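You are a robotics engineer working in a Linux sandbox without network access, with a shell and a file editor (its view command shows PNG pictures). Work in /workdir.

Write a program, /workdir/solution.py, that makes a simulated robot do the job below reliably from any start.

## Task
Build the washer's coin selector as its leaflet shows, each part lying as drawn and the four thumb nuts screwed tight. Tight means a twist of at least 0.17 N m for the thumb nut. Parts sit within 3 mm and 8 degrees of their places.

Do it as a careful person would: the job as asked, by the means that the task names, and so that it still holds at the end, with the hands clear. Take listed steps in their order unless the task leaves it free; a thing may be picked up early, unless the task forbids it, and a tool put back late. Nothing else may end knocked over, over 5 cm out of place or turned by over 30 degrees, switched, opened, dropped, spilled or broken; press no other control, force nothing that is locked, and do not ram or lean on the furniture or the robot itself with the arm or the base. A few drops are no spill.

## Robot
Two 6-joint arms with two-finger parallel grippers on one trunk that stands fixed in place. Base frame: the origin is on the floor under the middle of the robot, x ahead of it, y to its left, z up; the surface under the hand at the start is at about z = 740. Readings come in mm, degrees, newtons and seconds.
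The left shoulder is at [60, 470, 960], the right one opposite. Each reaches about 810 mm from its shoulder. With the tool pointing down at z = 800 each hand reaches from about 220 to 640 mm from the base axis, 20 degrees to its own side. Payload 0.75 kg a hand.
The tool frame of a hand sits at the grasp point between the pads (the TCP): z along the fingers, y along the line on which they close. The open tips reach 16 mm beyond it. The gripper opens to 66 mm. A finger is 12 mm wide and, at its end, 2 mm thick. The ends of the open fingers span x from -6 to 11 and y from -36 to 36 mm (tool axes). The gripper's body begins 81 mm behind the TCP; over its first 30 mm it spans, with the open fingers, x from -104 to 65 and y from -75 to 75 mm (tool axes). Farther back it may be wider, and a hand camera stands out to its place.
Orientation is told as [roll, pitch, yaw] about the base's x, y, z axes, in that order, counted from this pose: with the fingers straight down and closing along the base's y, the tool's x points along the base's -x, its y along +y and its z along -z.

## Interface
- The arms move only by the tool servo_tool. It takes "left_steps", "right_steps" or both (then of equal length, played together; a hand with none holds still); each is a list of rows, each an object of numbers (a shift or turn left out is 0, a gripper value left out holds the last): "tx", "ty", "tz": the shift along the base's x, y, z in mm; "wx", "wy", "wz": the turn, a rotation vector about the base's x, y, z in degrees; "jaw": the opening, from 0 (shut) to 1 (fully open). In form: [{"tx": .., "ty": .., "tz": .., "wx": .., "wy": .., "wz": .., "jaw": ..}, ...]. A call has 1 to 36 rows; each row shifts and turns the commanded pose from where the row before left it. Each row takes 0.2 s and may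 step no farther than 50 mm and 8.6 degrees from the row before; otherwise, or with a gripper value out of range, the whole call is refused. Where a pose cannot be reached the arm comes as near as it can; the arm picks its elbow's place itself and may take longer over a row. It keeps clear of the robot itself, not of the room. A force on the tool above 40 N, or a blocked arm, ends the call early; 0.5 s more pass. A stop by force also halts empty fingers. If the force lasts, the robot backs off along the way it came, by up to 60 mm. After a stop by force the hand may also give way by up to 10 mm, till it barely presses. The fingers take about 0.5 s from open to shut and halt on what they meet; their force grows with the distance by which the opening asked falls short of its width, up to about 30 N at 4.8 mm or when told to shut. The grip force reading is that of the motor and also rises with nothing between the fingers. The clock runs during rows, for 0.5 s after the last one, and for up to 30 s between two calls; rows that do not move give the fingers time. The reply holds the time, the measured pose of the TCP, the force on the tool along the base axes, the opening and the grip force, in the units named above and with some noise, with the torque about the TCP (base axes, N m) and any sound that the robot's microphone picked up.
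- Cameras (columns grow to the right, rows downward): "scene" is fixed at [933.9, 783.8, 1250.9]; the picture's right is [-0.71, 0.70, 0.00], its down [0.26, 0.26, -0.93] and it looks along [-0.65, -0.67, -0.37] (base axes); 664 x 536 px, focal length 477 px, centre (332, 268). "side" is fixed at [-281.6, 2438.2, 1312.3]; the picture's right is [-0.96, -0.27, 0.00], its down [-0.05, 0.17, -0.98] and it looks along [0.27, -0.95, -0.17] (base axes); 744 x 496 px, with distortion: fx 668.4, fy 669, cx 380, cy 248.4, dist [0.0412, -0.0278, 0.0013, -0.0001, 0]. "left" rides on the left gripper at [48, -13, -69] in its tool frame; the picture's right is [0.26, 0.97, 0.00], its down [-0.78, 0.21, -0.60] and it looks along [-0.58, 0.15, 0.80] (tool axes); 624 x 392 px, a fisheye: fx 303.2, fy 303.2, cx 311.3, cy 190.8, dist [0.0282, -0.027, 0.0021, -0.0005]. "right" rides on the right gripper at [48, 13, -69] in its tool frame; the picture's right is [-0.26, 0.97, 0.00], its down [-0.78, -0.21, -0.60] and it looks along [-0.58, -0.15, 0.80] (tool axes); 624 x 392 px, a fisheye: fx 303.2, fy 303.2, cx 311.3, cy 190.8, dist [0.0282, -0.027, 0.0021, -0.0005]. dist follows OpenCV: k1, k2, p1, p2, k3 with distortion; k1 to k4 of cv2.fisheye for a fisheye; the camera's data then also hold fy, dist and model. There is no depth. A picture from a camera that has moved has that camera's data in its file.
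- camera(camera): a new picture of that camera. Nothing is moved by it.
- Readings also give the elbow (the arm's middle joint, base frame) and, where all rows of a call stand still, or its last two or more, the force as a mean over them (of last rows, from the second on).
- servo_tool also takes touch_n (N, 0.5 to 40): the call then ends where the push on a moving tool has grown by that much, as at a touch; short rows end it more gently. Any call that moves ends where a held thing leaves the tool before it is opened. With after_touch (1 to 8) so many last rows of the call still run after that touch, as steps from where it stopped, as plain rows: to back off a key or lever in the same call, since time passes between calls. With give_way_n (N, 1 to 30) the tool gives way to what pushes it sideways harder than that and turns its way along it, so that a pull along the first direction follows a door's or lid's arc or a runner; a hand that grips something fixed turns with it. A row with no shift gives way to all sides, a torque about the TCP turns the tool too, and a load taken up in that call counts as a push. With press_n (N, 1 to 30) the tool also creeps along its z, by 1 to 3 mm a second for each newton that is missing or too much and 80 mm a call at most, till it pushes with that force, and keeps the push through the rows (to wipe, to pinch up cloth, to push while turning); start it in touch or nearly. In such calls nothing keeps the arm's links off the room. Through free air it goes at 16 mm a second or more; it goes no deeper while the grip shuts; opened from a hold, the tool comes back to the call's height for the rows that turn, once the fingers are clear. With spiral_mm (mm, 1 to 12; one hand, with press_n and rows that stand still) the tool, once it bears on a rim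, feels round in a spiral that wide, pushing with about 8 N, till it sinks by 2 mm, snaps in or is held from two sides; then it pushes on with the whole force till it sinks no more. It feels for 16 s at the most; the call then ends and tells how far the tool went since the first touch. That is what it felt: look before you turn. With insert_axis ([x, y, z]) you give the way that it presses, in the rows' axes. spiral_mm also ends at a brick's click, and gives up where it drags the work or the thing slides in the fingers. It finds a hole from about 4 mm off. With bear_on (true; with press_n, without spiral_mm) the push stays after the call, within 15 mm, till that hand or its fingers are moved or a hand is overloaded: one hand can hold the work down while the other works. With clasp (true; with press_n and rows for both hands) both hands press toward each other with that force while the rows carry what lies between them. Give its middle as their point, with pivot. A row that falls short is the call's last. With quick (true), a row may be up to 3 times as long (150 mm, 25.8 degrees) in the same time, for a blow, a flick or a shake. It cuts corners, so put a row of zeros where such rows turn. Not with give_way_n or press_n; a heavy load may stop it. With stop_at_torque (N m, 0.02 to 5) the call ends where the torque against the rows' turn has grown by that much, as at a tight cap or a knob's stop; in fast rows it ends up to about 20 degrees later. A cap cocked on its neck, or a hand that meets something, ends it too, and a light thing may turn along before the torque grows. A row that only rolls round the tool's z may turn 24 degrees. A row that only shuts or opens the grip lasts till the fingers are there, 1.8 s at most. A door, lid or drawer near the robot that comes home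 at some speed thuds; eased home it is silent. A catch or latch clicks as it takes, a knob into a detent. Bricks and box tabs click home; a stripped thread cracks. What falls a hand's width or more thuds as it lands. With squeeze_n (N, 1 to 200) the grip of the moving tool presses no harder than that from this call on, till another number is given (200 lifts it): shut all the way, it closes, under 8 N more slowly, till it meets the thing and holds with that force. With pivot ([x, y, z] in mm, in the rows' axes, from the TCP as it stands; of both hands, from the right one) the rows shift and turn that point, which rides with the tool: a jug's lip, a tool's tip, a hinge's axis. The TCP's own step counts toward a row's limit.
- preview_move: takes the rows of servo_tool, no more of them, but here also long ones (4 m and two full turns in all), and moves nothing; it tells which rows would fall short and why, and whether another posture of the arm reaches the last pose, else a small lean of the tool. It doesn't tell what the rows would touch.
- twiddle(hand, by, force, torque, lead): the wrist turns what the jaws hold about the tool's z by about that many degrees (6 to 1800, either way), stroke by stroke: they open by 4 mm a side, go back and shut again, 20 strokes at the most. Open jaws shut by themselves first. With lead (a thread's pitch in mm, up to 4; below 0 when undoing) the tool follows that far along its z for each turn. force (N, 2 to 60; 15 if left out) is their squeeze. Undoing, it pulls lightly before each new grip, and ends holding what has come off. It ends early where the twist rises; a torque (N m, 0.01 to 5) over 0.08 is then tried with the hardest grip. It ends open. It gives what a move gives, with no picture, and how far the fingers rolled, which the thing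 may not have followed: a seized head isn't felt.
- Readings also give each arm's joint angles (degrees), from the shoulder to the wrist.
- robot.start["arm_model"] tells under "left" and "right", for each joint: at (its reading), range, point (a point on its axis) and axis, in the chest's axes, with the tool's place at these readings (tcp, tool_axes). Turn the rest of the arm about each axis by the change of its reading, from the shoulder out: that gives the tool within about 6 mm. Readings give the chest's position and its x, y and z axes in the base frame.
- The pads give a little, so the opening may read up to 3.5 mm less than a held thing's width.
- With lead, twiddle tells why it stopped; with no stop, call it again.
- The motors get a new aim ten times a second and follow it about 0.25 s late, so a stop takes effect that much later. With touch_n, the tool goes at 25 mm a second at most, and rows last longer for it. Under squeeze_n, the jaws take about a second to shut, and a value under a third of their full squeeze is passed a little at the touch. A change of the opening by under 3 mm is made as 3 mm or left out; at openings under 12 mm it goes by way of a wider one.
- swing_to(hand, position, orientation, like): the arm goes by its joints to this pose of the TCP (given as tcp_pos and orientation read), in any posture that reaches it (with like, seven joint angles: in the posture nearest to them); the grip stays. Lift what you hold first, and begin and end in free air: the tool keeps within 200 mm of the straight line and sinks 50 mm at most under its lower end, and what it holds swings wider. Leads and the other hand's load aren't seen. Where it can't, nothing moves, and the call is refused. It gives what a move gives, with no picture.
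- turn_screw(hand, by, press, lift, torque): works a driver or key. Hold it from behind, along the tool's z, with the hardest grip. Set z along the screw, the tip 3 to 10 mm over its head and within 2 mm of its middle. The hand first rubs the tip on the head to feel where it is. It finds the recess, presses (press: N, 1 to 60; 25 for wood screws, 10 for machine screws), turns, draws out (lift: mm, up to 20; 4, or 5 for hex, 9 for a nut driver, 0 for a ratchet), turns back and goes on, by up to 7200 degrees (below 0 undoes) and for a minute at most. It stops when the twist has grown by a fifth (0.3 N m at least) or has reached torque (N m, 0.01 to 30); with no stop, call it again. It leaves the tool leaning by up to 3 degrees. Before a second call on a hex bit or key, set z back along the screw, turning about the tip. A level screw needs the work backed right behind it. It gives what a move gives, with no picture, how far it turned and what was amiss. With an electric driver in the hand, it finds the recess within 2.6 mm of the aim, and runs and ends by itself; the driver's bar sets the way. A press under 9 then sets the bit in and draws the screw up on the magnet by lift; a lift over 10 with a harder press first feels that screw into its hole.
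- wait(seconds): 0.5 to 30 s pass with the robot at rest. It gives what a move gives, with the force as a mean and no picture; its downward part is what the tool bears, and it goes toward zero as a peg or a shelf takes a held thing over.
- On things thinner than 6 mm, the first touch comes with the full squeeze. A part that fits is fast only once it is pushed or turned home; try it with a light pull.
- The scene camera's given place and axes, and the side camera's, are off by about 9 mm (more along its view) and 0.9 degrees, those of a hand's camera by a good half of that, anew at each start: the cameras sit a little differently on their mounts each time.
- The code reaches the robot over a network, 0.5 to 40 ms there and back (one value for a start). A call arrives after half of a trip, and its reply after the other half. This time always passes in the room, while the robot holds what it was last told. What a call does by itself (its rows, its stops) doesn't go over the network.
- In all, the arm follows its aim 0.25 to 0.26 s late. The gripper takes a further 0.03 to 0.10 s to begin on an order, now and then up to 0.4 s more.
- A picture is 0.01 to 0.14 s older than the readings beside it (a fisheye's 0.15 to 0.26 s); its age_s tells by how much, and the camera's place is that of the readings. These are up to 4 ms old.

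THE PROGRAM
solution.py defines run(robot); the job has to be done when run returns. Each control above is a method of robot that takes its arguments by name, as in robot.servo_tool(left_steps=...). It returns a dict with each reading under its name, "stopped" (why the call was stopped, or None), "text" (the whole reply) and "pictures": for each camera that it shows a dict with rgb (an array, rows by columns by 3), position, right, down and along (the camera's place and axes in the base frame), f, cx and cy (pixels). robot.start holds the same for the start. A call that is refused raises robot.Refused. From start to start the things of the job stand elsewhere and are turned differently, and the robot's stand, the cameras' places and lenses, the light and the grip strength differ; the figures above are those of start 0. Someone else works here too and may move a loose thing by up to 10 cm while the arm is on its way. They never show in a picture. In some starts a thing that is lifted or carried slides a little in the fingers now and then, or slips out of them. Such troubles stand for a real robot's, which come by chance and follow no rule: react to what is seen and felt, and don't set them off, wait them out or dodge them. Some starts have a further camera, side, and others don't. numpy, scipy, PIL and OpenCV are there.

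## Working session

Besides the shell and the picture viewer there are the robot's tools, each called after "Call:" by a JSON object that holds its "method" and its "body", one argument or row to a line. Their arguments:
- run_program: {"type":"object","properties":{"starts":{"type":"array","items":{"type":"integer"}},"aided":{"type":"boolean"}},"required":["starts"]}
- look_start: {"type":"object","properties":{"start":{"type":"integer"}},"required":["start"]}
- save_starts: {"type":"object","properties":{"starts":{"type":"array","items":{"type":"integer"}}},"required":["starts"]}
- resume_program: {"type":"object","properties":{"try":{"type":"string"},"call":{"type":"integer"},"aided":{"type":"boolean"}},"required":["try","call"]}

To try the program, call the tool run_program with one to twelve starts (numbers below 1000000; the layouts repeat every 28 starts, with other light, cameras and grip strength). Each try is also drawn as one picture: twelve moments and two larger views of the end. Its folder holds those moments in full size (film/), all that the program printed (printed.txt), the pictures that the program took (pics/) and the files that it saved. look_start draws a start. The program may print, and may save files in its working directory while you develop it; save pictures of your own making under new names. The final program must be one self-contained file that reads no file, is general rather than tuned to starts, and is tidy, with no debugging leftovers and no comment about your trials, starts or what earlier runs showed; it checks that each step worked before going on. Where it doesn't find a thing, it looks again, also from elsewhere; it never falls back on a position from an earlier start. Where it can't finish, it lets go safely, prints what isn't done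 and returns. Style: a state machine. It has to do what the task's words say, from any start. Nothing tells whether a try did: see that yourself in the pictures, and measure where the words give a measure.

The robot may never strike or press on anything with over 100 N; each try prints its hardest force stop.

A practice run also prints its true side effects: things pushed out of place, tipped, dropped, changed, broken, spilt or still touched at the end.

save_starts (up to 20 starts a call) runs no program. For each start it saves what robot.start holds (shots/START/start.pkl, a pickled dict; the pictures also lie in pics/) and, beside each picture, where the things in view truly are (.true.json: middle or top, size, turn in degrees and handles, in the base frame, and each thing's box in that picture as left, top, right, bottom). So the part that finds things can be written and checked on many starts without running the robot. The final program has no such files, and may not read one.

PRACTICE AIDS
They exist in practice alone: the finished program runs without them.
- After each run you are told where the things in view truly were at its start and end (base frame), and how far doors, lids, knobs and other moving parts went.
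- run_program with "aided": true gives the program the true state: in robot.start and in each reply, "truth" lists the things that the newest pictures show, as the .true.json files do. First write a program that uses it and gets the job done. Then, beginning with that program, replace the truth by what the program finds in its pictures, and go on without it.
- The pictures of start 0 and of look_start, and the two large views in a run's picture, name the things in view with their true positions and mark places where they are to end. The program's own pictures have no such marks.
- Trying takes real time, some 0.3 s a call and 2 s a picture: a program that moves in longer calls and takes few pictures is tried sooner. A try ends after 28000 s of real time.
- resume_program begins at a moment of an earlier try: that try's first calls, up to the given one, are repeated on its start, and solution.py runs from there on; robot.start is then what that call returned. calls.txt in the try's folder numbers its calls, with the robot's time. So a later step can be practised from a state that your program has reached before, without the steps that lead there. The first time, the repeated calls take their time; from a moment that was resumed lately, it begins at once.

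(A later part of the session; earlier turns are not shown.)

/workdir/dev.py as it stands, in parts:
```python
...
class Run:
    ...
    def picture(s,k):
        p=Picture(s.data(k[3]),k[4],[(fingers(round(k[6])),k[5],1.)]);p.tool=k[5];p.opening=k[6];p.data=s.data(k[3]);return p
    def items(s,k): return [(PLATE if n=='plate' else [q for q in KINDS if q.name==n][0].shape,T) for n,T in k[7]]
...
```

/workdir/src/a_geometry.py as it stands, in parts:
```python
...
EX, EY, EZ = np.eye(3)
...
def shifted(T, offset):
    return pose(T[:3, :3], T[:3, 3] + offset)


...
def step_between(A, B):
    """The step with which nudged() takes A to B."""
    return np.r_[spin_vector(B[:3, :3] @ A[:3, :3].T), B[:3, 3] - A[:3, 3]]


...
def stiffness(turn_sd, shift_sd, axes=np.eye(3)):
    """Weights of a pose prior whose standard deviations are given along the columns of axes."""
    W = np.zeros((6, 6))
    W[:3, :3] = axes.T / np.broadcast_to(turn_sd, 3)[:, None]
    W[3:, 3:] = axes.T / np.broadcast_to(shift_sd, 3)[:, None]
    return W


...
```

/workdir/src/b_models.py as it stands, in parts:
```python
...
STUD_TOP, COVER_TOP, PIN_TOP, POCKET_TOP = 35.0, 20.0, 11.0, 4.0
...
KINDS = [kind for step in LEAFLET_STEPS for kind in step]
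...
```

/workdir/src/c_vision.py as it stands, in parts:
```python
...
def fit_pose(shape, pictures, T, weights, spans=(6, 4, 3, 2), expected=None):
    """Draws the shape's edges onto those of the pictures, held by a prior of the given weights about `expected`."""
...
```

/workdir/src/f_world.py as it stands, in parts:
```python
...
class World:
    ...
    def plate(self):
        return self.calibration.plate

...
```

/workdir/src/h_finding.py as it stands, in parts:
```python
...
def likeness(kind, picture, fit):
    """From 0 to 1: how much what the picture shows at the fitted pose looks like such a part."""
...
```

```bash
cd /workdir && cat src/i_job.py; cat harness.py; cat build.py
```

```text
# ------------------------------------------------------------------------------------------------ the job

NEAR_VIEWS = [(290, 20), (430, 20), (430, 180), (290, 180), (290, 340), (430, 340), (430, 500), (290, 500)]
FAR_VIEWS = [20, 180, 340, 500]
# Views of the plate for calibration: the tool's turn, its least lean, its distance, and the aim's offset.
PLATE_VIEWS = [(0, 0, 130, 0, 0), (80, 0, 110, 0, 0), (-80, 0, 110, 0, 0), (0, 30, 100, 0, 0), (0, -10, 80, -20, 60)]


class PlateLost(Exception):
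    """The plate is not where it was."""


class Job:
    """The state machine. Each state is a method that returns the next state, or None at the end."""

    def __init__(self, robot):
        self.arms = [Arm(robot, side) for side in ("left", "right")]
        self.world = World(Calibration(self.arms))
        self.leads, self.last_place = [], None
        self.arm = self.thing = self.seat = self.move = self.stance = self.goal = None
        self.counts = Counter()

    def run(self, state):
        while state:
            note("==", state.__name__, getattr(getattr(self.thing, "kind", None), "name", ""), getattr(self.arm, "side", ""))  #D
            checkpoint(self, state)  #D
            try:
                state = state()
            except Slipped:
                state = self.slipped
            except Hindered as error:
                note("hindered", error)  #D
                state = self.hindered
            except PlateLost:
                state = self.find_plate

    def too_often(self, what, limit):
        self.counts[what] += 1
        return self.counts[what] > limit

    # ---- moving and looking

    def park(self, arm):
        self.steer(arm, pose(TOOL_DOWN, (300, 430 * arm.sign, 940)))

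    def steer(self, arm, T, opening=None):
        """Travels to T, by way of stops nearer to the shoulder if the straight route would graze a wall."""
        def drawn_in(T, mm):
            return shifted(T, mm * unit((arm.shoulder - T[:3, 3]) * [1, 1, 0]))

        def gap(stops):
            points = np.r_[GRIPPER_CORNERS, arm.load.corners] if arm.load else GRIPPER_CORNERS
            return min(self.world.wall_gap(carry(arm.pose_at(joints), points)) for joints in arm.route(stops))

        ways = [[T]] + [[drawn_in(arm.tool, mm), drawn_in(T, mm), T] for mm in (50, 100)]
        arm.travel(*(ways[0] if self.world.mat is None else max(ways, key=lambda stops: min(round(gap(stops)), 15))), opening=opening)

    def go(self, arm, T, opening=None):
        for other in self.arms:
            if other is not arm and other.tool[1, 3] * other.sign < 380:
                self.park(other)
        self.arm = arm
        self.steer(arm, T, opening)

    def look(self):
        return self.arm.look(self.world.blockers())

    def come_down(self, T):
        return self.arm.come_down(T, self.world.blockers())

    def view(self, arm, target, distance, turn=0.0, least_lean=-15):
        self.go(arm, viewpoint(arm, np.asarray(target, float), distance, turn, least_lean), None if arm.load else FULL_OPENING)
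        return self.look()

    def nearest_arm(self, place):
        return min(self.arms, key=lambda arm: np.linalg.norm(arm.shoulder - place))

    def sight_plate(self, picture):
        """Finds the plate in a near picture and learns from it. Returns its pose as this posture of the arm has it."""
        world = self.world
        fit = fit_pose(PLATE, [picture], picture.best_shift(PLATE, world.plate, 6)[1], stiffness(1, 3), expected=world.plate)
        if fit.score < 0.45:
            fit = max(fit, search_plate(picture, world.plate, 6, 10), key=lambda fit: fit.score)
        step = step_between(world.plate, fit.T)
        note("  sight", fit.score, fit.count, step)  #D
        keep("plate", picture, [("plate", fit.T)])  #D
        if fit.score < 0.38:
            raise PlateLost
        if np.linalg.norm(step[3:5]) > 3 or abs(step[2]) > 1.5:
            world.calibration.loosen()
        world.calibration.add(picture, fit)
        return picture.arm.pose_at(picture.joints) @ inverse(picture.tool) @ fit.T

    def sight_load(self, picture):
        """Finds how the part lies in the fingers, also if it has slid. Returns whether it was seen."""
        load, tool = picture.arm.load, picture.tool
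        kind = load.thing.kind

        def fitted(T, looseness):
            prior = stiffness([1.0, 2.0 * looseness, 1.0], [1.2 * looseness, 0.4, looseness], tool[:3, :3])
            return fit_pose(kind.shape, [picture], tool @ T, prior, (5, 3, 2))

        fit = fitted(load.anchor, 1.0)
        if fit.score < 0.5:
            starts = [shifted(turned(load.anchor, tip * EY, PAD), [x, 0, z])
                      for tip in (-20, -10, 0, 10, 20) for x in (-6, -3, 0, 3, 6) for z in (-4, 0, 4, 8)]
            starts.sort(key=lambda T: -picture.best_shift(kind.shape, tool @ T, 4)[0])
            slid = max((fitted(T, 2.0) for T in starts[:6]), key=lambda fit: fit.score)
            note("  slid?", fit.score, slid.score, step_between(load.anchor, inverse(tool) @ slid.T))  #D
            if slid.score > fit.score + 0.12:
                fit, load.anchor = slid, inverse(tool) @ slid.T
        note("  load", fit.score, fit.weakest, step_between(load.anchor, inverse(tool) @ fit.T), (inverse(tool) @ fit.T)[:3, 3])  #D
        keep("load", picture, [(kind, fit.T)])  #D
        if fit.score > 0.3:
            load.T = inverse(tool) @ fit.T
        picture.blockers.append((kind.shape, tool @ load.T, 1.0))
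        return fit.score > 0.3

    def aim(self, picture):
        """From a picture of the load and the plate: the tool's pose at which the load would be in its seat."""
        self.sight_load(picture)
        return self.sight_plate(picture) @ self.goal @ inverse(self.arm.load.T)

    def let_go(self, opening):
        """Opens the fingers and draws them back."""
        arm = self.arm
        arm.load = None
        arm.set_opening(opening)
        arm.follow(arm.line(shifted(arm.tool, HOVER * way_up(arm.tool)), 6.0), FULL_OPENING, at_end=True)

    # ---- states: taking stock

    def survey(self):
        """Looks over the bench, calibrates both arms on the plate, and finds the parts."""
        world, pictures = self.world, []
        if self.too_often("survey", 3):
            return self.finish
        shift = 25 * (self.counts["survey"] - 1)
        for arm in self.arms:
            taken = [self.view(arm, (x + shift, (y + shift) * arm.sign, MAT), 170) for x, y in NEAR_VIEWS]
            if not find_mount(arm, taken):
                return self.survey
            pictures += taken
        guess = max((guess_plate(picture.anew()) for picture in pictures if abs(picture.eye[1]) < 330), key=lambda found: found[0])[1]
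        far = []
        for arm in sorted(self.arms, key=lambda arm: -arm.sign * guess[1, 3]):
            for turn, lean, distance, x, y in PLATE_VIEWS:
                picture = self.view(arm, guess[:3, 3] + [x, y * arm.sign, 0], distance, turn, lean)
                is_first = not world.calibration.counts[arm.side]
                fit = search_plate(picture, guess_plate(picture)[1] if is_first else guess, 8 if is_first else 4, 12)
                note("  plate", fit.score, fit.count, step_between(guess, fit.T))  #D
                if fit.score > 0.45:
                    world.calibration.add(picture, fit)
                    guess = world.plate
            if world.calibration.counts[arm.side] < 3:
                return self.survey
            far += [self.view(arm, (guess[0, 3] + 110, y * arm.sign, MAT), 170, 0, 10) for y in FAR_VIEWS]
        pictures = [picture.anew() for picture in pictures + far]
        world.mat = find_mat(pictures)
        if world.mat is None:
            return self.survey
        world.leaflet = find_leaflet(world.mat, [picture for picture in pictures[-len(far):] if abs(picture.eye[1]) < 300])
        for picture in pictures:
            picture.blockers += world.blockers()
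        self.leads = take_stock(world, pictures)
        return self.choose

    def search(self):
        """Looks for a missing part: round where it was last, closely at doubtful finds, then all over the bench."""
        world = self.world
        self.leads = [lead for lead in self.leads if world.missing(lead.kind) and not world.explains(lead.T[:3, 3])]
        if self.last_place is not None:
            place, self.last_place = self.last_place, None
            self.leads += take_stock(world, [self.view(self.nearest_arm(place), place, 150, turn) for turn in (0, 60, -60)])
        elif self.leads:
            place = max(self.leads, key=lambda lead: lead.score).T[:3, 3]
            take_stock(world, [self.view(self.nearest_arm(place), place, 85, turn) for turn in (-30, 30)], near=place)
            self.leads = [lead for lead in self.leads if np.linalg.norm(lead.T[:3, 3] - place) > 25]
        elif self.too_often("sweep", 3):
            return self.finish
        else:
            turn = 35 * (-1) ** self.counts["sweep"]
            spots = level_grid(world.mat, np.arange(-480, 481, 160), (-130, 10, 150)).reshape(-1, 3)
            self.leads = take_stock(world, [self.view(self.nearest_arm(spot), spot, 170, turn) for spot in spots])
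        return self.choose

    def find_plate(self):
        """Finds the plate again after it has moved."""
        world = self.world
        if self.too_often("plate lost", 8):
            return self.finish
        for turn in (0, 50, -50):
            picture = self.view(self.arm, world.plate[:3, 3], 140, turn)
            fit = max((search_plate(picture, guess, 8, 12) for guess in (world.plate, guess_plate(picture)[1])), key=lambda fit: fit.score)
            note("  plate", fit.score, fit.count, step_between(world.plate, fit.T))  #D
            if fit.score > 0.42:
                world.calibration.loosen()
                world.calibration.add(picture, fit)
                return self.carry if self.arm.load else self.choose
        return self.find_plate

    # ---- states: moving a part

    def choose(self):
        """Takes up the leaflet's next open step, and plans a part's next move."""
        world = self.world
        for thing in world.things:
            if thing.kind is NUT and thing.seat is not None and not thing.is_tight:
                self.thing = thing
                return self.tighten
        kinds = next((step for step in LEAFLET_STEPS if any(map(world.open_seats, step))), None)
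        if kinds is None:
            return self.finish
        for kind in kinds:
            if world.missing(kind):
                return self.search
            for self.thing, self.seat in pairings(world, self.arms, kind):
                self.move = plan_move(world, self.arms, self.thing, self.seat, 5.0 * (1 + self.counts["relay", id(self.seat)]))
                if self.move:
                    note("  plan", kind.name, self.move.arm.side, "cost", self.move.cost, "seat" if self.move.to_seat else "relay", "leans", lean_of(self.move.pick.tool), lean_of(self.move.place.tool), "width", self.move.hold.grip.width, self.thing.T[:3, 3])  #D
                    return self.finish if self.too_often(("move", id(self.seat)), 14) else self.approach
        return self.finish

    def approach(self):
        """Hovers over the part and makes sure that it lies as planned."""
        thing, pick = self.thing, self.move.pick
        self.go(self.move.arm, shifted(pick.tool, HOVER * way_up(pick.tool)), min(pick.opening + 16, FULL_OPENING))
        picture = self.look()
        seen = recognise(self.world, thing.kind, [picture], thing.T[:3, 3])
        note("  seen", seen.score, step_between(thing.T, nearest_twin(thing.kind, seen.T, thing.T)))  #D
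        keep("seen", picture, [(thing.kind, seen.T)])  #D
        if seen.score < 0.42:
            return self.lose()
        change = self.correct(seen.T)
        return self.grasp if np.linalg.norm(change[:3]) < 10 and np.linalg.norm(change[3:]) < 16 else self.choose

    def correct(self, T):
        """Takes T as the part's pose, and lets the planned pick follow. Returns the change."""
        old, new = self.thing.T, nearest_twin(self.thing.kind, T, self.thing.T)
        self.thing.T, self.move.pick.tool = new, new @ inverse(old) @ self.move.pick.tool
        return step_between(old, new)

    def lose(self):
        self.world.things.remove(self.thing)
        self.last_place = np.r_[self.thing.T[:2, 3], MAT]
        return self.choose

    def grasp(self):
        """Goes down round the part, shuts the fingers, lifts it and checks that it is held."""
        arm, thing, pick, grip = self.arm, self.thing, self.move.pick, self.move.hold.grip
        arm.follow(arm.line(shifted(pick.tool, 16 * way_up(pick.tool)), 8.0), pick.opening)
        for _ in range(3):
            picture = self.come_down(pick.tool)
            fit = refit(self.world, thing.kind, picture, thing.T, 3)
            note("  near", fit.score, fit.weakest, step_between(thing.T, fit.T))  #D
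            keep("near", picture, [(thing.kind, fit.T)])  #D
            if fit.score < 0.3:
                self.let_go(pick.opening)
                return self.choose
            self.correct(fit.T)
            if arm.miss(pick.tool) < 2.0:
                break
        before = arm.tool
        arm.shut()
        note("  grip", arm.opening, "of", grip.width, arm.reply[arm.side + "_finger_force"], step_between(before, arm.tool))  #D
        if not -4 < arm.opening - grip.width < 1.5:
            self.let_go(pick.opening)
            return self.choose
        arm.load = Load(thing, grip, pinched(thing.kind, grip, inverse(before) @ thing.T))
        arm.rise(30)
        self.sight_load(self.look())
        arm.load.anchor = arm.load.T
        return self.carry

    def carry(self):
        """Plans where the part goes, as it now lies in the fingers."""
        world, arm, thing = self.world, self.arm, self.thing
        hold = Hold(arm.load.grip, inverse(arm.load.T))
        self.stance = self.move.to_seat and seat_site(world, arm, thing, [hold], self.seat).best(0, 60)
        if self.stance:
            self.goal = inverse(world.plate) @ self.stance.tool @ arm.load.T
            return self.insert
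        self.counts["relay", id(self.seat)] += 1
        poses, costs = resting_places(world, self.arms, thing, self.seat)
        self.stance = poses and floor_site(world, arm, thing, [hold], poses, costs).best(0, NO_WAY)
        if not self.stance:
            self.stance = Stance(thing.T @ hold.tool, self.move.pick.opening, 0.0)
        return self.set_down

    def set_down(self):
        """Lays the part on the mat."""
        arm, thing, T = self.arm, self.thing, self.stance.tool
        self.go(arm, shifted(T, 12 * EZ))
        self.come_down(shifted(T, 3 * EZ))
        arm.lower(shifted(T, -EZ), 1.5)
        part = arm.tool @ arm.load.T
        thing.T = settled(thing.kind, part, float(self.world.floor(part[:3, 3])))
        self.let_go(self.stance.opening)
        return self.choose

    def insert(self):
        """Brings the part over its pins, studs or pocket, and feels it in."""
        arm, kind = self.arm, self.thing.kind
        self.go(arm, shifted(self.stance.tool, (kind.catch + 14) * EZ))
        T = self.aim(self.look())
        for nudge in (0, 0, 1, -1, 2, -2):
            above = nudge * unit(np.cross(arm.tool[:3, 1], EZ)) + (kind.catch + 2) * EZ
            for tolerance in (0.5, 0.5, 0.6, 0.7, 0.9):
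                T = self.aim(self.come_down(shifted(T, above)))
                if arm.miss(shifted(T, above)) < tolerance:
                    break
            arm.lower(shifted(T, above - 6.5 * EZ), 2.5)
            T = self.aim(self.look())
            note("  peck", nudge, step_between(T @ arm.load.T, arm.tool @ arm.load.T))  #D
            if ((arm.tool - T) @ arm.load.T)[2, 3] < kind.catch - 2.2:
                break
        else:
            self.move.to_seat = False
            return self.carry
        arm.lower(shifted(T, kind.short_of_seat * EZ), 3.0)
        note("  home", step_between(T @ arm.load.T, arm.tool @ arm.load.T))  #D
        self.let_go(self.stance.opening)
        return self.check

    def check(self):
        """Looks whether the part sits in its seat."""
        thing, kind = self.thing, self.thing.kind
        thing.seat = self.seat
        picture = self.look()
        T = self.sight_plate(picture) @ self.seat
        picture = picture.anew(self.world.blockers(without=thing))
        T = shifted(T, kind.short_of_seat * EZ)
        fit = fit_pose(kind.shape, [picture], T, stiffness(2, 2))
        note("  CHECK", kind.name, fit.score, likeness(kind, picture, fit), step_between(T, fit.T))  #D
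        keep("check", picture, [(kind, fit.T)])  #D
        return self.choose

    def sight_nut(self, picture):
        """The pose of the nut on its stud, and how high over its seat that is."""
        home = self.sight_plate(picture) @ self.thing.seat
        picture = picture.anew(self.world.blockers(without=self.thing))
        fit = max((fit_pose(NUT.shape, [picture], shifted(home, z * EZ), stiffness(0.5, [0.6, 0.6, 2]), (4, 3, 2)) for z in (0, 3, 6)),
                  key=lambda fit: fit.score)
        note("  nut", fit.score, fit.T[:3, 3] - home[:3, 3])  #D
        keep("nut", picture, [(NUT, fit.T)])  #D
        return fit.T[:3, 3], fit.T[2, 3] - home[2, 3]

    def grip_nut(self):
        arm, stroke = self.stroke.arm, self.stroke
        home = self.world.pose_of(self.thing)[:3, 3]
        T = shifted(self.world.plate @ stroke.tool, (self.height + 1) * EZ)
        trim = arm.trim
        self.go(arm, shifted(T, 14 * EZ), Stroke.OPENING)
        arm.trim = trim if self.turns else None
        for _ in range(4):
            middle, self.height = self.sight_nut(self.come_down(T))
            T = shifted(self.world.plate @ stroke.tool, middle - self.world.pose_of(self.thing)[:3, 3])
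            if arm.miss(T) < 1.3:
                break
        arm.shut()
        note("  grip", arm.opening, step_between(T, arm.tool))  #D
        return middle

    def tighten(self):
        return None

    # ---- states: troubles and the end

    def slipped(self):
        """The part has fallen: it is looked for below the fingers."""
        arm = self.arm
        self.thing.T, arm.load = arm.tool @ arm.load.T, None
        arm.rise(30)
        return self.lose()

    def hindered(self):
        """Backs away from what stopped the arm."""
        if self.too_often("hindered", 8):
            return None
        self.arm.relax()
        self.arm.rise(25)
        return self.carry if self.arm.load else self.choose if self.world.mat is not None else self.survey

    def finish(self):
        """Takes the hands away and tells what is not done."""
        for arm in sorted(self.arms, key=lambda arm: arm is not self.arm):
            self.park(arm)
        undone = [f"{kind.name} not fitted" for kind in KINDS for _ in self.world.open_seats(kind)]
        undone += ["nut not tight" for thing in self.world.things if thing.kind is NUT and thing.seat is not None and not thing.is_tight]
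        print("Not done: " + ", ".join(undone) if undone else "The coin selector is built.")


def run(robot):
    job = Job(robot)
    job.run(job.survey)


# ================================================================ development harness
import pickle, time, traceback
np.set_printoptions(precision=2, suppress=True, linewidth=220)
_log = []; _notes = []; _t0 = time.time(); _calls = [0]
def note(*a):
    line = f"[{_calls[0]}] " + " ".join(f"{x:.2f}" if isinstance(x, (float, np.floating)) else str(x) for x in a)
    if not _notes: _notes.append(open("notes.txt", "w"))
    _notes[0].write(line + "\n"); _notes[0].flush()
def keep(tag, picture, items=()):
    _log.append(("keep", tag, _calls[0], picture.data.get("call"), picture.camera, picture.tool, picture.opening, [(getattr(k, "name", k), T) for k, T in items]))
class Spy:
    def __init__(self, robot): self._r = robot; self.start = robot.start; self.Refused = robot.Refused; self.truth = {}
    def __getattr__(self, name):
        f = getattr(self._r, name)
        def call(**k):
            if _calls[0] >= globals().get("LIMIT", 1500): raise SystemExit("call limit")
            r = f(**k); _calls[0] += 1
            q = {a: b for a, b in r.items() if a != "pictures"}
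            for cam, p in (r.get("pictures") or {}).items():
                p["call"] = _calls[0]
                q["pic"] = {**p, "rgb": cv2.imencode(".jpg", p["rgb"], [cv2.IMWRITE_JPEG_QUALITY, 97, cv2.IMWRITE_JPEG_SAMPLING_FACTOR, cv2.IMWRITE_JPEG_SAMPLING_FACTOR_444])[1]}
            _log.append((name, _calls[0], k, q))
            extra = [l for l in r["text"].split("\n") if not l.startswith(("left_", "right_", "time_s", "chest", "head pan")) and "joints allow" not in l and "stops so far" not in l]
            if name != "camera" and (extra or r["stopped"]): note("   >>", name, " | ".join(extra)[:400])
            return r
        return call
_states = {}
_shared = {id(o): n for n, o in [((k.name, "kind"), k) for k in KINDS] + [((k.name, "seat", i), T) for k in KINDS for i, T in enumerate(k.seats)]}
_shared_back = dict([((k.name, "kind"), k) for k in KINDS] + [((k.name, "seat", i), T) for k in KINDS for i, T in enumerate(k.seats)])
_CL = ("Job", "Arm", "World", "Calibration", "Thing", "Load", "Move", "Hold", "Stance", "Grip")
import io
class _P(pickle.Pickler):
    def persistent_id(self, o):
        if isinstance(o, Spy): return ("robot",)
        if isinstance(o, type) and o.__name__ in _CL: return ("class", o.__name__)
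        if isinstance(o, dict) and "pictures" in o: return ("reply", {a: b for a, b in o.items() if a != "pictures"})
        return _shared.get(id(o))
def checkpoint(job, state):
    f = io.BytesIO(); _P(f).dump((job, state.__name__)); _states[_calls[0]] = f.getvalue()
def restore(blob, robot):
    class U(pickle.Unpickler):
        def persistent_load(self, p): return robot if p[0] == "robot" else globals()[p[1]] if p[0] == "class" else p[1] if p[0] == "reply" else _shared_back[p]
    return U(io.BytesIO(blob)).load()
_run = run
if "RESUME" in globals():
    def _run(robot):
        job, name = restore(pickle.load(open(f"/workdir/runs/{RESUME[0]}/states.pkl", "rb"))[RESUME[1]], robot); _calls[0] = RESUME[1]
        resumed(job, robot) if "resumed" in globals() else job.run(getattr(job, name))
def run(robot):
    try: _run(Spy(robot))
    except SystemExit as e: note("stop", e)
    except BaseException:
        note(traceback.format_exc()); print(traceback.format_exc()[-700:])
    finally:
        pickle.dump(_log, open("log.pkl", "wb")); pickle.dump(_states, open("states.pkl", "wb")); import resource; print("MB", resource.getrusage(0).ru_maxrss // 1024, end=" "); print(f"calls {_calls[0]} real {time.time() - _t0:.0f} cpu {time.process_time():.0f}")
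import glob,sys
src=''.join(open(f).read() for f in sorted(glob.glob('/workdir/src/*.py')))
if sys.argv[1:]==['final']: src=''.join(l for l in src.splitlines(True) if not l.rstrip().endswith('#D'))
else: src+=''.join('\n\n'+open(f).read() for f in sys.argv[1:])+open('/workdir/harness.py').read()
compile(src,'solution.py','exec');open('/workdir/solution.py','w').write(src);print(len(src.splitlines()),'lines')
```

```bash
cd /workdir && cat dev.py ed.py dg.py vq.py vk.py; ls runs | tr '\n' ' '; df -h . | tail -1
```

```text
"""exec the sources into this namespace + drawing helpers"""
import glob as _g, pickle, json, time, sys, glob
from scipy.optimize import least_squares
for _f in sorted(_g.glob('/workdir/src/*.py')): exec(compile(open(_f).read(),_f,'exec'))
np.set_printoptions(precision=2,suppress=True,linewidth=200)
def save(f,im): cv2.imwrite(f,np.ascontiguousarray(im[...,::-1]))
def loadpic(f):
    p=json.load(open(f.replace('.png','.json'))); p['rgb']=cv2.imread(f)[...,::-1].copy(); return p
def camT(p): return pose(Rotation.from_matrix(np.array([p['right'],p['down'],p['along']]).T).as_matrix(),p['position'])
def overlay(pic,items,z=2,crop=None,size=None,text=None,r=1.0):
    if crop is not None:
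        (u,v),half=crop;z=size/(2*half);o=np.array([u-half,v-half])
        im=cv2.warpAffine(pic.rgb,np.array([[z,0,-o[0]*z],[0,z,-o[1]*z]]),(size,size),flags=cv2.INTER_CUBIC)
    else:
        o=np.array([-.5+.5/z]*2);im=cv2.resize(pic.rgb,None,fx=z,fy=z,interpolation=cv2.INTER_CUBIC)
    for shape,T in items:
        _,px,_,sil=pic.trace(shape,T)
        for p,s in zip(px,sil): cv2.circle(im,tuple(int(a) for a in (p-o)*z*16),int(16*r),(255,0,255) if s else (0,255,255),-1,cv2.LINE_AA,4)
    im=np.ascontiguousarray(im[::-1,::-1])
    if text:
        for i,l in enumerate(text.split('\n')): cv2.putText(im,l,(3,13+14*i),0,.45,(0,0,0),3);cv2.putText(im,l,(3,13+14*i),0,.45,(255,255,255),1)
    return im
def sheet(ims,cols,f='/workdir/pics/m1.png'):
    ims=list(ims);ims+=[ims[0]*0]*(-len(ims)%cols);save(f,np.vstack([np.hstack(ims[i:i+cols]) for i in range(0,len(ims),cols)]))
def note(*a): print(*[f"{x:.2f}" if isinstance(x,(float,np.floating)) else x for x in a])
def keep(*a,**k): pass
class Run:
    def __init__(s,d):
        s.log=pickle.load(open(d+'/log.pkl','rb'));s.calls={e[1]:e for e in s.log if e[0]!='keep'};s.keeps=[e for e in s.log if e[0]=='keep']
    def data(s,n):
        p=dict(s.calls[n][3]['pic']);p['rgb']=cv2.imdecode(p['rgb'],1);return p
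    def picture(s,k):
        p=Picture(s.data(k[3]),k[4],[(fingers(round(k[6])),k[5],1.)]);p.tool=k[5];p.opening=k[6];p.data=s.data(k[3]);return p
    def items(s,k): return [(PLATE if n=='plate' else [q for q in KINDS if q.name==n][0].shape,T) for n,T in k[7]]
class Still:
    def __init__(s,n): s.start=pickle.load(open(f'/workdir/shots/{n}/start.pkl','rb'))
def checkpoint(*a): pass
def load_state(d,n=None,start=0):
    import io
    S=pickle.load(open(f'/workdir/runs/{d}/states.pkl','rb'));n=max(k for k in S if n is None or k<=n)
    back=dict([((k.name,"kind"),k) for k in KINDS]+[((k.name,"seat",i),T) for k in KINDS for i,T in enumerate(k.seats)])
    class U(pickle.Unpickler):
        def persistent_load(self,p): return None if p[0]=="robot" else globals()[p[1]] if p[0]=="class" else p[1] if p[0]=="reply" else back[p]
    return U(io.BytesIO(S[n])).load()
import os;os.chdir('/workdir')
def sub(f,a,b,n=1):
    f=f if '.' in f else [('src/'+x) for x in sorted(os.listdir('src')) if x.startswith(f)][0]
    s=open(f).read(); assert a in s,(f,a); open(f,'w').write(s.replace(a,b,n))
def between(f,a,b,new):
    """replace from the start of a up to (not including) b"""
    f=f if '.' in f else [('src/'+x) for x in sorted(os.listdir('src')) if x.startswith(f)][0]
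    s=open(f).read(); i=s.index(a); j=s.index(b,i+len(a)) if b else len(s); open(f,'w').write(s[:i]+new+s[j:])
"""dg.py run_prefix...: compact digest"""
import sys,glob,re,os
import numpy as np
def nums(s): return [float(x) for x in re.findall(r'-?\d+\.?\d*',s)]
for d in [d for a in sys.argv[1:] for d in sorted(glob.glob('/workdir/runs/'+a+'*'))]:
    out=[];last=None
    for l in open(d+'/notes.txt'):
        m=re.match(r'\[(\d+)\] +(.*)',l)
        if not m: out.append('\n'+l.strip()[:150]);continue
        n,t=int(m[1]),m[2]
        if t.startswith('plan'):
            k=re.match(r'plan (.*) (left|right) cost (\S+) (\w+) leans (\S+) (\S+)',t);out.append(f"|{n} {k[1].replace(' ','')[:6]} {k[2][0].upper()}{'>' if k[4]=='relay' else ''}{float(k[5]):.0f}/{float(k[6]):.0f}")
        elif t.startswith('peck'): v=nums(t);out.append(f"p{v[-1]:.0f}")
        elif t.startswith('CHECK'): v=nums(t);out.append(f"C{v[1]:.1f}"[:1]+f"{v[1]:.2f}"[1:]+(f"(z{v[-1]:.0f},xy{np.hypot(v[-2],v[-3]):.0f})" if abs(v[-1])>1.5 or np.hypot(v[-2],v[-3])>1.5 else ''))
        elif t.startswith('slid?'): v=nums(t);out.append('SLID' if v[1]>v[0]+.12 else f's{v[0]:.1f}')
        elif t.startswith('grip'):
            v=nums(t)
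            if not -4<v[0]-v[1]<2.5: out.append(f'GRIP{v[0]:.0f}/{v[1]:.0f}')
        elif t.startswith('seen') and nums(t)[0]<.5: out.append(f'seen{nums(t)[0]:.2f}')
        elif t.startswith('near') and nums(t)[0]<.45: out.append(f'near{nums(t)[0]:.2f}')
        elif t.startswith('>>'): out.append(f'[{n} {t[3:75]}]')
        elif t.startswith('!'): out.append(f'[{n}{t[:100]}]')
        elif t.startswith('== ') and t.split()[1] not in('choose','approach','grasp','carry','insert','check'): out.append(t.split()[1].upper()[:7])
        elif t.startswith(('stop','Trace')): out.append(t[:30])
    s=re.sub(r'\b(\S+)( \1(?= |$))+',lambda m:f"{m[1]}x{len(m[0].split())}",' '.join(out));print(os.path.basename(d),f'({n})',s,'\n')
"""vq.py kind tags runglob... : raw + overlay crops of a kind's kept pictures (first of each tag per run)"""
from dev import *
kind,tags=sys.argv[1],sys.argv[2].split(','); ims=[]; ov=len(sys.argv)>4
for d in sorted(glob.glob('runs/'+sys.argv[3]+'*')):
    r=Run(d)
    for tag in tags:
        ks=[k for k in r.keeps if k[1]==tag and k[7][0][0]==kind]
        if not ks: ims.append(np.zeros((240,240,3),np.uint8)); continue
        k=ks[-1] if tag!='load' else ks[0];p=r.picture(k);it=r.items(k);S,T=it[0];c=T[:3,3]
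        ims.append(overlay(p,it if ov else [],crop=(p.project(c),(S.reach+4)*303/np.linalg.norm(c-p.eye)),size=240,text=f'{d[-2:]} {k[2]} {tag}',r=.7))
n=len(tags); ims=[ims[i*n+j] for j in range(n) for i in range(len(ims)//n)]
sheet(ims,len(ims)//n)
"""vk.py run:from-to:tag ... crops of kept pictures"""
from dev import *
ims=[];R={}
for a in sys.argv[1:]:
    d,rng,tag=a.split(':');lo,_,hi=rng.partition('-');r=R.setdefault(d,None) or Run('runs/'+d);R[d]=r
    for k in r.keeps:
        if int(lo)<=k[2]<=int(hi or lo) and k[1] in tag.split(','):
            p=r.picture(k);it=r.items(k);S,T=it[0];c=T[:3,3];ims.append(overlay(p,it,crop=(p.project(c),(min(S.reach,100)+8)*303/np.linalg.norm(c-p.eye)),size=300,text=f'{k[2]} {k[1]}',r=.8))
sheet(ims,min(5,len(ims)));print(len(ims))
002_start1 004_start0 005_start4 006_start4 007_start4 008_start22 008_start4 008_start6 009_start4 010_start25 011_start25 012_start23 012_start25 013_start25 014_start23 015_start25 016_start25 017_start0 017_start1 017_start14 017_start18 017_start2 017_start22 017_start4 017_start9 018_start13 018_start16 019_start13 019_start16 019_start27 020_start13 020_start16 020_start19 020_start27 020_start5 021_start27 022_start27 023_start27 024_start27 025_start27 026_start27 027_start27 /dev/vda        252G  3.7G   78G   5% /
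```

```bash
cd /workdir && cat t8.py t14.py t16.py tr.py
```

```text
from tr import *
from multiprocessing import Pool
LEAF={0:(-138,215,-6.8),1:(38,239,6.8),2:(-25,242,-3),4:(-5,248,-6),9:(-48,258,-6),14:(-96,220,-5),18:(-7,237,-7),22:(-46,255,-1)}
def allrests(k): return [t[:3,:3]@r for r in rests_of(k) for t in k.twins]
def full(s):
    w,arms=mkworld(s);c=[t for t in w.things if t.kind is COVER][0].T[:3,3];w.calibration.plate=pose(spin(-90*EZ),[c[0]-55,c[1]-275,761]);w.mat=w.plate@pose(t=(0,-35,-10))
    u,v,a=LEAF.get(s,(-40,262,0));w.leaflet=w.mat@pose(spin(a*EZ)@spin(60*EX),(u,v,-7))
    for th in w.things:
        if th.tilt>60:
            out=w.outward(th.T[:3,3]);c=[]
            for up in allrests(th.kind):
                if abs(up[2])>.3 or abs(resting_height(th.kind,aligning(up,EZ),TABLE)-th.T[2,3])>1.6: continue
                for y in range(0,360,2):
                    R=spin(EZ*y)@aligning(up,EZ)
                    c.append(((0 if th.kind.is_round else abs(wrap(heading(R[:,0])-heading(th.T[:,0]))))+(1 if th.kind.is_round else .05)*angle(R[:,2],out),R))
            th.T=pose(min(c,key=lambda c:c[0])[1],th.T[:3,3])
        elif th.tilt>3: th.T=pose(spin(np.cross(EZ,w.outward(th.T[:3,3]))*th.tilt)@th.T[:3,:3],th.T[:3,3])
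    return w,arms
def job(s):
    w,arms=full(s);out=[];t0=time.time()
    for k in KINDS:
        things=w.loose(k);things.sort(key=lambda t:-t.T[1,3]);seats=sorted(k.seats,key=lambda T:T[0,3])
        for th,seat in zip(things,seats):
            line=[]
            for n in range(4):
                m=plan_move(w,arms,th,seat,5.*(1+n))
                if not m: line.append('NONE');break
                line.append(f"{m.arm.side[0]}{m.cost:.0f}({lean_of(m.pick.tool):.0f},{lean_of(m.place.tool):.0f},w{m.hold.grip.width})")
                if m.to_seat: break
                P=m.place.tool@inverse(m.hold.tool);ups=[EZ,-EZ,unit(P[2,:3]*[1,1,0])] if k.is_round else allrests(k)
                up=max(ups,key=lambda u:u@P[2,:3]);R=aligning(P[:3,:3]@up,EZ)@P[:3,:3];th.T=pose(R,[*P[:2,3],resting_height(k,R,MAT)])
                line[-1]+=f">{P[:2,3].round().astype(int)}s{angle(up,P[2,:3]):.0f}T{angle(R[:,2],EZ):.0f}"
            if len(line)>1 or not m or m.cost>4.5: out.append(k.name+' '+' '.join(line))
            th.seat=seat
    return f'{s} ({time.time()-t0:.0f}s): '+' | '.join(out)
if __name__=='__main__':
    with Pool(2) as P: print('\n'.join(P.map(job,[int(a) for a in sys.argv[1:]] or range(28))))
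"""finder test on the surveys of whole runs: t14.py run_dirs"""
from tr import *
import dev
from multiprocessing import Pool
def pics_of(r,job,calls):
    out=[]
    for n in calls:
        e=r.calls[n]
        if e[0]=='camera':
            arm=job.arms[e[2]['camera']=='right'];out.append(HandPicture(arm,r.data(n),backward(arm.shoulder,camera_pose(e[3]['pic'])@inverse(arm.given_mount)),66.,[(MAT_SLAB,job.world.mat,0.)]))
    return out
def survey_of(d):
    r=Run('runs/'+d);S=pickle.load(open(f'runs/{d}/states.pkl','rb'));n=sorted(S)[1];job,_=load_state(d,n);p=pics_of(r,job,range(1,n+1));job.world.things=[]
    return job.world,p[:16]+p[21:25]+p[30:34]
def one(d):
    dev.note=lambda *a:0
    if d.startswith('017'):
        from sv import Survey
        s=Survey(int(d[9:]));w,pics=s.world,s.pics;w.mat=find_mat(pics);w.leaflet=find_leaflet(w.mat,[pics[i] for i in(-8,-7,-4,-3)])
        for p in pics: p.blockers.append((MAT_SLAB,w.mat,0))
    else: w,pics=survey_of(d)
    t0=time.time();odd=take_stock(w,pics);line=[];T=truth(int(d.split('start')[1]))
    for th in w.things:
        ts=[t for t in T if NAMES[t['name']] is th.kind];t=min(ts,key=lambda t:np.linalg.norm(th.T[:3,3]-t['centre']));e=th.T[:3,3]-t['centre'];tilt=angle(th.T[:3,2],EZ)
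        if th.kind is NUT and np.linalg.norm(e)>30 and th.score>.6: continue
        bad=np.linalg.norm(e[:2])>14 or abs(min(tilt,180-tilt)-t['tilt'])>8
        if bad or th.score<.6: line.append(f"{'!!' if bad else ''}{th.kind.name} {th.score:.2f} d{e.round()} T{tilt:.0f}/{t['tilt']:.0f}")
    return f'{d}: {len(w.things)} odd {len(odd)} {time.time()-t0:.0f}s MISSING {[k.name for k in KINDS if w.missing(k)]} '+' | '.join(line)
if __name__=='__main__':
    with Pool(2) as P: print('\n'.join(P.map(one,[os.path.basename(d) for a in sys.argv[1:] for d in sorted(glob.glob('runs/'+a+'*'))],1)))
from dev import *
job,_=load_state('020_start27'); w=job.world; P0=w.plate.copy()
for x in (435,485,535):
  for y in (-150,-50,0,100):
    w.calibration.plate=pose(P0[:3,:3],(x,y,761)); out=[]
    m0=w.mat; w.mat=shifted(m0,w.plate[:3,3]-P0[:3,3]); l0=w.leaflet; w.leaflet=shifted(l0,w.plate[:3,3]-P0[:3,3])
    w.things=[t for t in w.things if t.seat is not None and t.kind is not NUT]
    for s in NUT.seats:
        n=Thing(NUT,np.eye(4));n.seat=s;t=time.time();arm,tools=plan_stroke(w,job.arms,n)
        out.append(f"{arm.side[0] if arm else '-'} {8*(len(tools)-1):3d}/{lean_of(tools[0]) if arm else 0:2.0f} d{np.linalg.norm((w.pose_of(n)[:3,3]-(arm or job.arms[0]).shoulder)[:2]):.0f}")
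    print(x,y,out,round(time.time()-t,2)); w.mat=m0; w.leaflet=l0
from dev import *
NAMES={'long coin ramp':LONG_RAMP,'short coin ramp':SHORT_RAMP,'parting wedge':PARTING_WEDGE,'brake magnet':MAGNET,'gauge roller':ROLLER,'cover spacer':SPACER,'bounce anvil':ANVIL,'thumb nut':NUT,'coin cradle':CRADLE,'return lever':LEVER,'counting switch':SWITCH,'selector cover':COVER}
def truth(s):
    T={}
    for f in glob.glob(f'/workdir/shots/{s%28}/pics/*.true.json'):
        for t in json.load(open(f))['things']: T[(t['name'],tuple(t['centre']))]=t
    return list(T.values())
def mkworld(s):
    r=Still(s);arms=[Arm(r,h) for h in('left','right')];w=World(Calibration(arms))
    for t in truth(s):
        th=Thing(NAMES[t['name']],pose(spin(EZ*t['yaw']),t['centre']));th.tilt=t['tilt'];w.things.append(th)
    c=[t for t in w.things if t.kind is COVER][0].T[:3,3];w.calibration.plate=pose(spin(-90*EZ),[c[0]-50,c[1]-275,761])
    return w,arms
```

```bash
cd /workdir && cp -r src src_bak1 && cat > t17.py <<'E'
"""refit kept check/near/load pictures: t17.py runprefixes"""
from dev import *
import dev
from collections import defaultdict
K={k.name:k for k in KINDS}; out=defaultdict(list)
for d in [d for a in sys.argv[1:] for d in sorted(glob.glob('runs/'+a+'*'))]:
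    r=Run(d); plate=None
    for k in r.keeps:
        if k[1]=='plate': plate=k[7][0][1]
        if k[1] in('check','nut'):
            kind=K[k[7][0][0]]; T0=k[7][0][1]; seat=min(kind.seats,key=lambda s:np.linalg.norm((plate@s-T0)[:3,3]))
            T=shifted(plate@seat,kind.short_of_seat*EZ); p=r.picture(k); p.blockers+= [(POCKETS,plate,0.)] if 'POCKETS' in globals() and kind.catch==POCKET_TOP else []
            if k[1]=='nut': continue
            f=fit_pose(kind.shape,[p],T,stiffness(2,2)); s=step_between(T,f.T)
            out[kind.name].append(f"{likeness(kind,p,f):.2f}/{np.hypot(*s[3:5]):.1f}/{s[5]:+.1f}")
for n,v in out.items(): print(n,' '.join(v[:12]))
E
python3 t17.py 019 020
```

```text
roller 0.60/0.2/-0.2 0.70/0.5/-0.2 0.85/1.0/+0.9 0.67/0.4/-0.1 0.71/0.4/-0.4 0.76/0.4/+0.0 0.80/0.3/+1.4 0.71/0.7/+0.0
short ramp 0.78/0.4/+0.5 0.85/0.3/+0.2 0.84/0.5/-0.8 0.81/0.4/+0.4 0.88/0.4/+0.6 0.80/0.4/-0.4 0.78/0.7/-0.5 0.79/0.4/+0.9
long ramp 0.83/0.5/-1.1 0.82/0.2/-1.0 0.82/0.2/-0.5 0.83/0.5/-1.0 0.82/0.2/-1.0 0.60/0.1/-1.2 0.83/0.2/-0.4 0.76/0.5/-1.0
anvil 0.46/0.8/+1.8 0.43/0.8/+2.9 0.52/0.3/+1.0 0.57/1.1/+5.1 0.73/1.1/+6.3 0.54/1.8/+3.7 0.44/0.1/+0.3 0.88/0.9/+3.5
magnet 0.55/0.6/+2.0 0.39/2.3/+2.5 0.55/0.2/-0.2 0.50/0.7/-0.3 0.61/1.2/+0.0 0.46/4.8/-5.2 0.38/3.7/-2.2
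wedge 0.63/1.0/+5.7 0.69/0.2/-0.8 0.65/0.4/+1.2 0.71/0.2/-0.5 0.67/1.0/+2.0 0.67/0.7/-1.6 0.70/0.5/-0.4
switch 0.56/0.3/-0.9 0.53/0.6/-1.3 0.77/0.4/-0.4 0.74/0.4/+0.0 0.74/1.0/-0.9 0.54/0.4/-0.9
lever 0.71/0.5/-1.4 0.72/0.1/-0.4 0.73/0.3/-0.7 0.65/0.4/-0.9
cradle 0.72/0.7/-1.1 0.78/0.3/-1.0 0.73/0.3/-0.9 0.75/0.3/-1.3
spacer 0.63/0.5/+0.5 0.57/0.5/-1.0 0.60/1.2/+0.6 0.40/0.8/+0.1 0.62/0.4/+0.3 0.17/1.8/-1.0 0.58/0.6/+1.2 0.55/0.4/+0.3 0.60/1.4/+0.8 0.61/1.0/+3.1 0.49/0.5/-1.5 0.59/0.4/+1.6
cover 0.50/1.2/+1.2 0.57/0.8/-0.9
nut 0.75/2.4/+4.7
```

```bash
cd /workdir && python3 vq.py anvil seen,near,load,check 020 && python3 t14.py 017 020
```

```text
017_start0: 18 odd 38 14s MISSING [] anvil 0.57 d[-0.  0. -1.] T1/0
017_start1: 18 odd 42 24s MISSING [] cradle 0.60 d[-9. -2. -3.] T90/90 | anvil 0.57 d[-10.  -0.   2.] T7/0
017_start14: 17 odd 42 16s MISSING ['spacer'] anvil 0.59 d[-6. -3. -0.] T0/0 | lever 0.54 d[-7. -4. -2.] T94/90
017_start18: 18 odd 30 14s MISSING [] anvil 0.59 d[-4.  2.  1.] T0/0
017_start2: 18 odd 31 16s MISSING [] anvil 0.55 d[-3. -2.  0.] T0/0
017_start22: 17 odd 43 21s MISSING ['lever'] cover 0.60 d[-9.  1. -2.] T0/0
017_start4: 17 odd 57 16s MISSING ['spacer'] cover 0.54 d[-1. -3.  0.] T0/0
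017_start9: 18 odd 33 15s MISSING [] anvil 0.58 d[ 1. -1.  1.] T0/0 | roller 0.55 d[ 1. -0. -2.] T90/90
020_start13: 17 odd 59 23s MISSING ['anvil'] cover 0.55 d[-1.  1. -2.] T1/0
020_start16: 17 odd 33 16s MISSING ['anvil'] lever 0.58 d[-7.  2. -1.] T0/0 | cover 0.58 d[-10.   2.  -1.] T1/0
020_start19: 18 odd 46 21s MISSING [] anvil 0.56 d[-2. -8. -0.] T0/0
020_start27: 17 odd 35 13s MISSING ['magnet'] anvil 0.55 d[-4. -4.  0.] T0/0
020_start5: 15 odd 54 21s MISSING ['anvil', 'spacer', 'cover'] 
```

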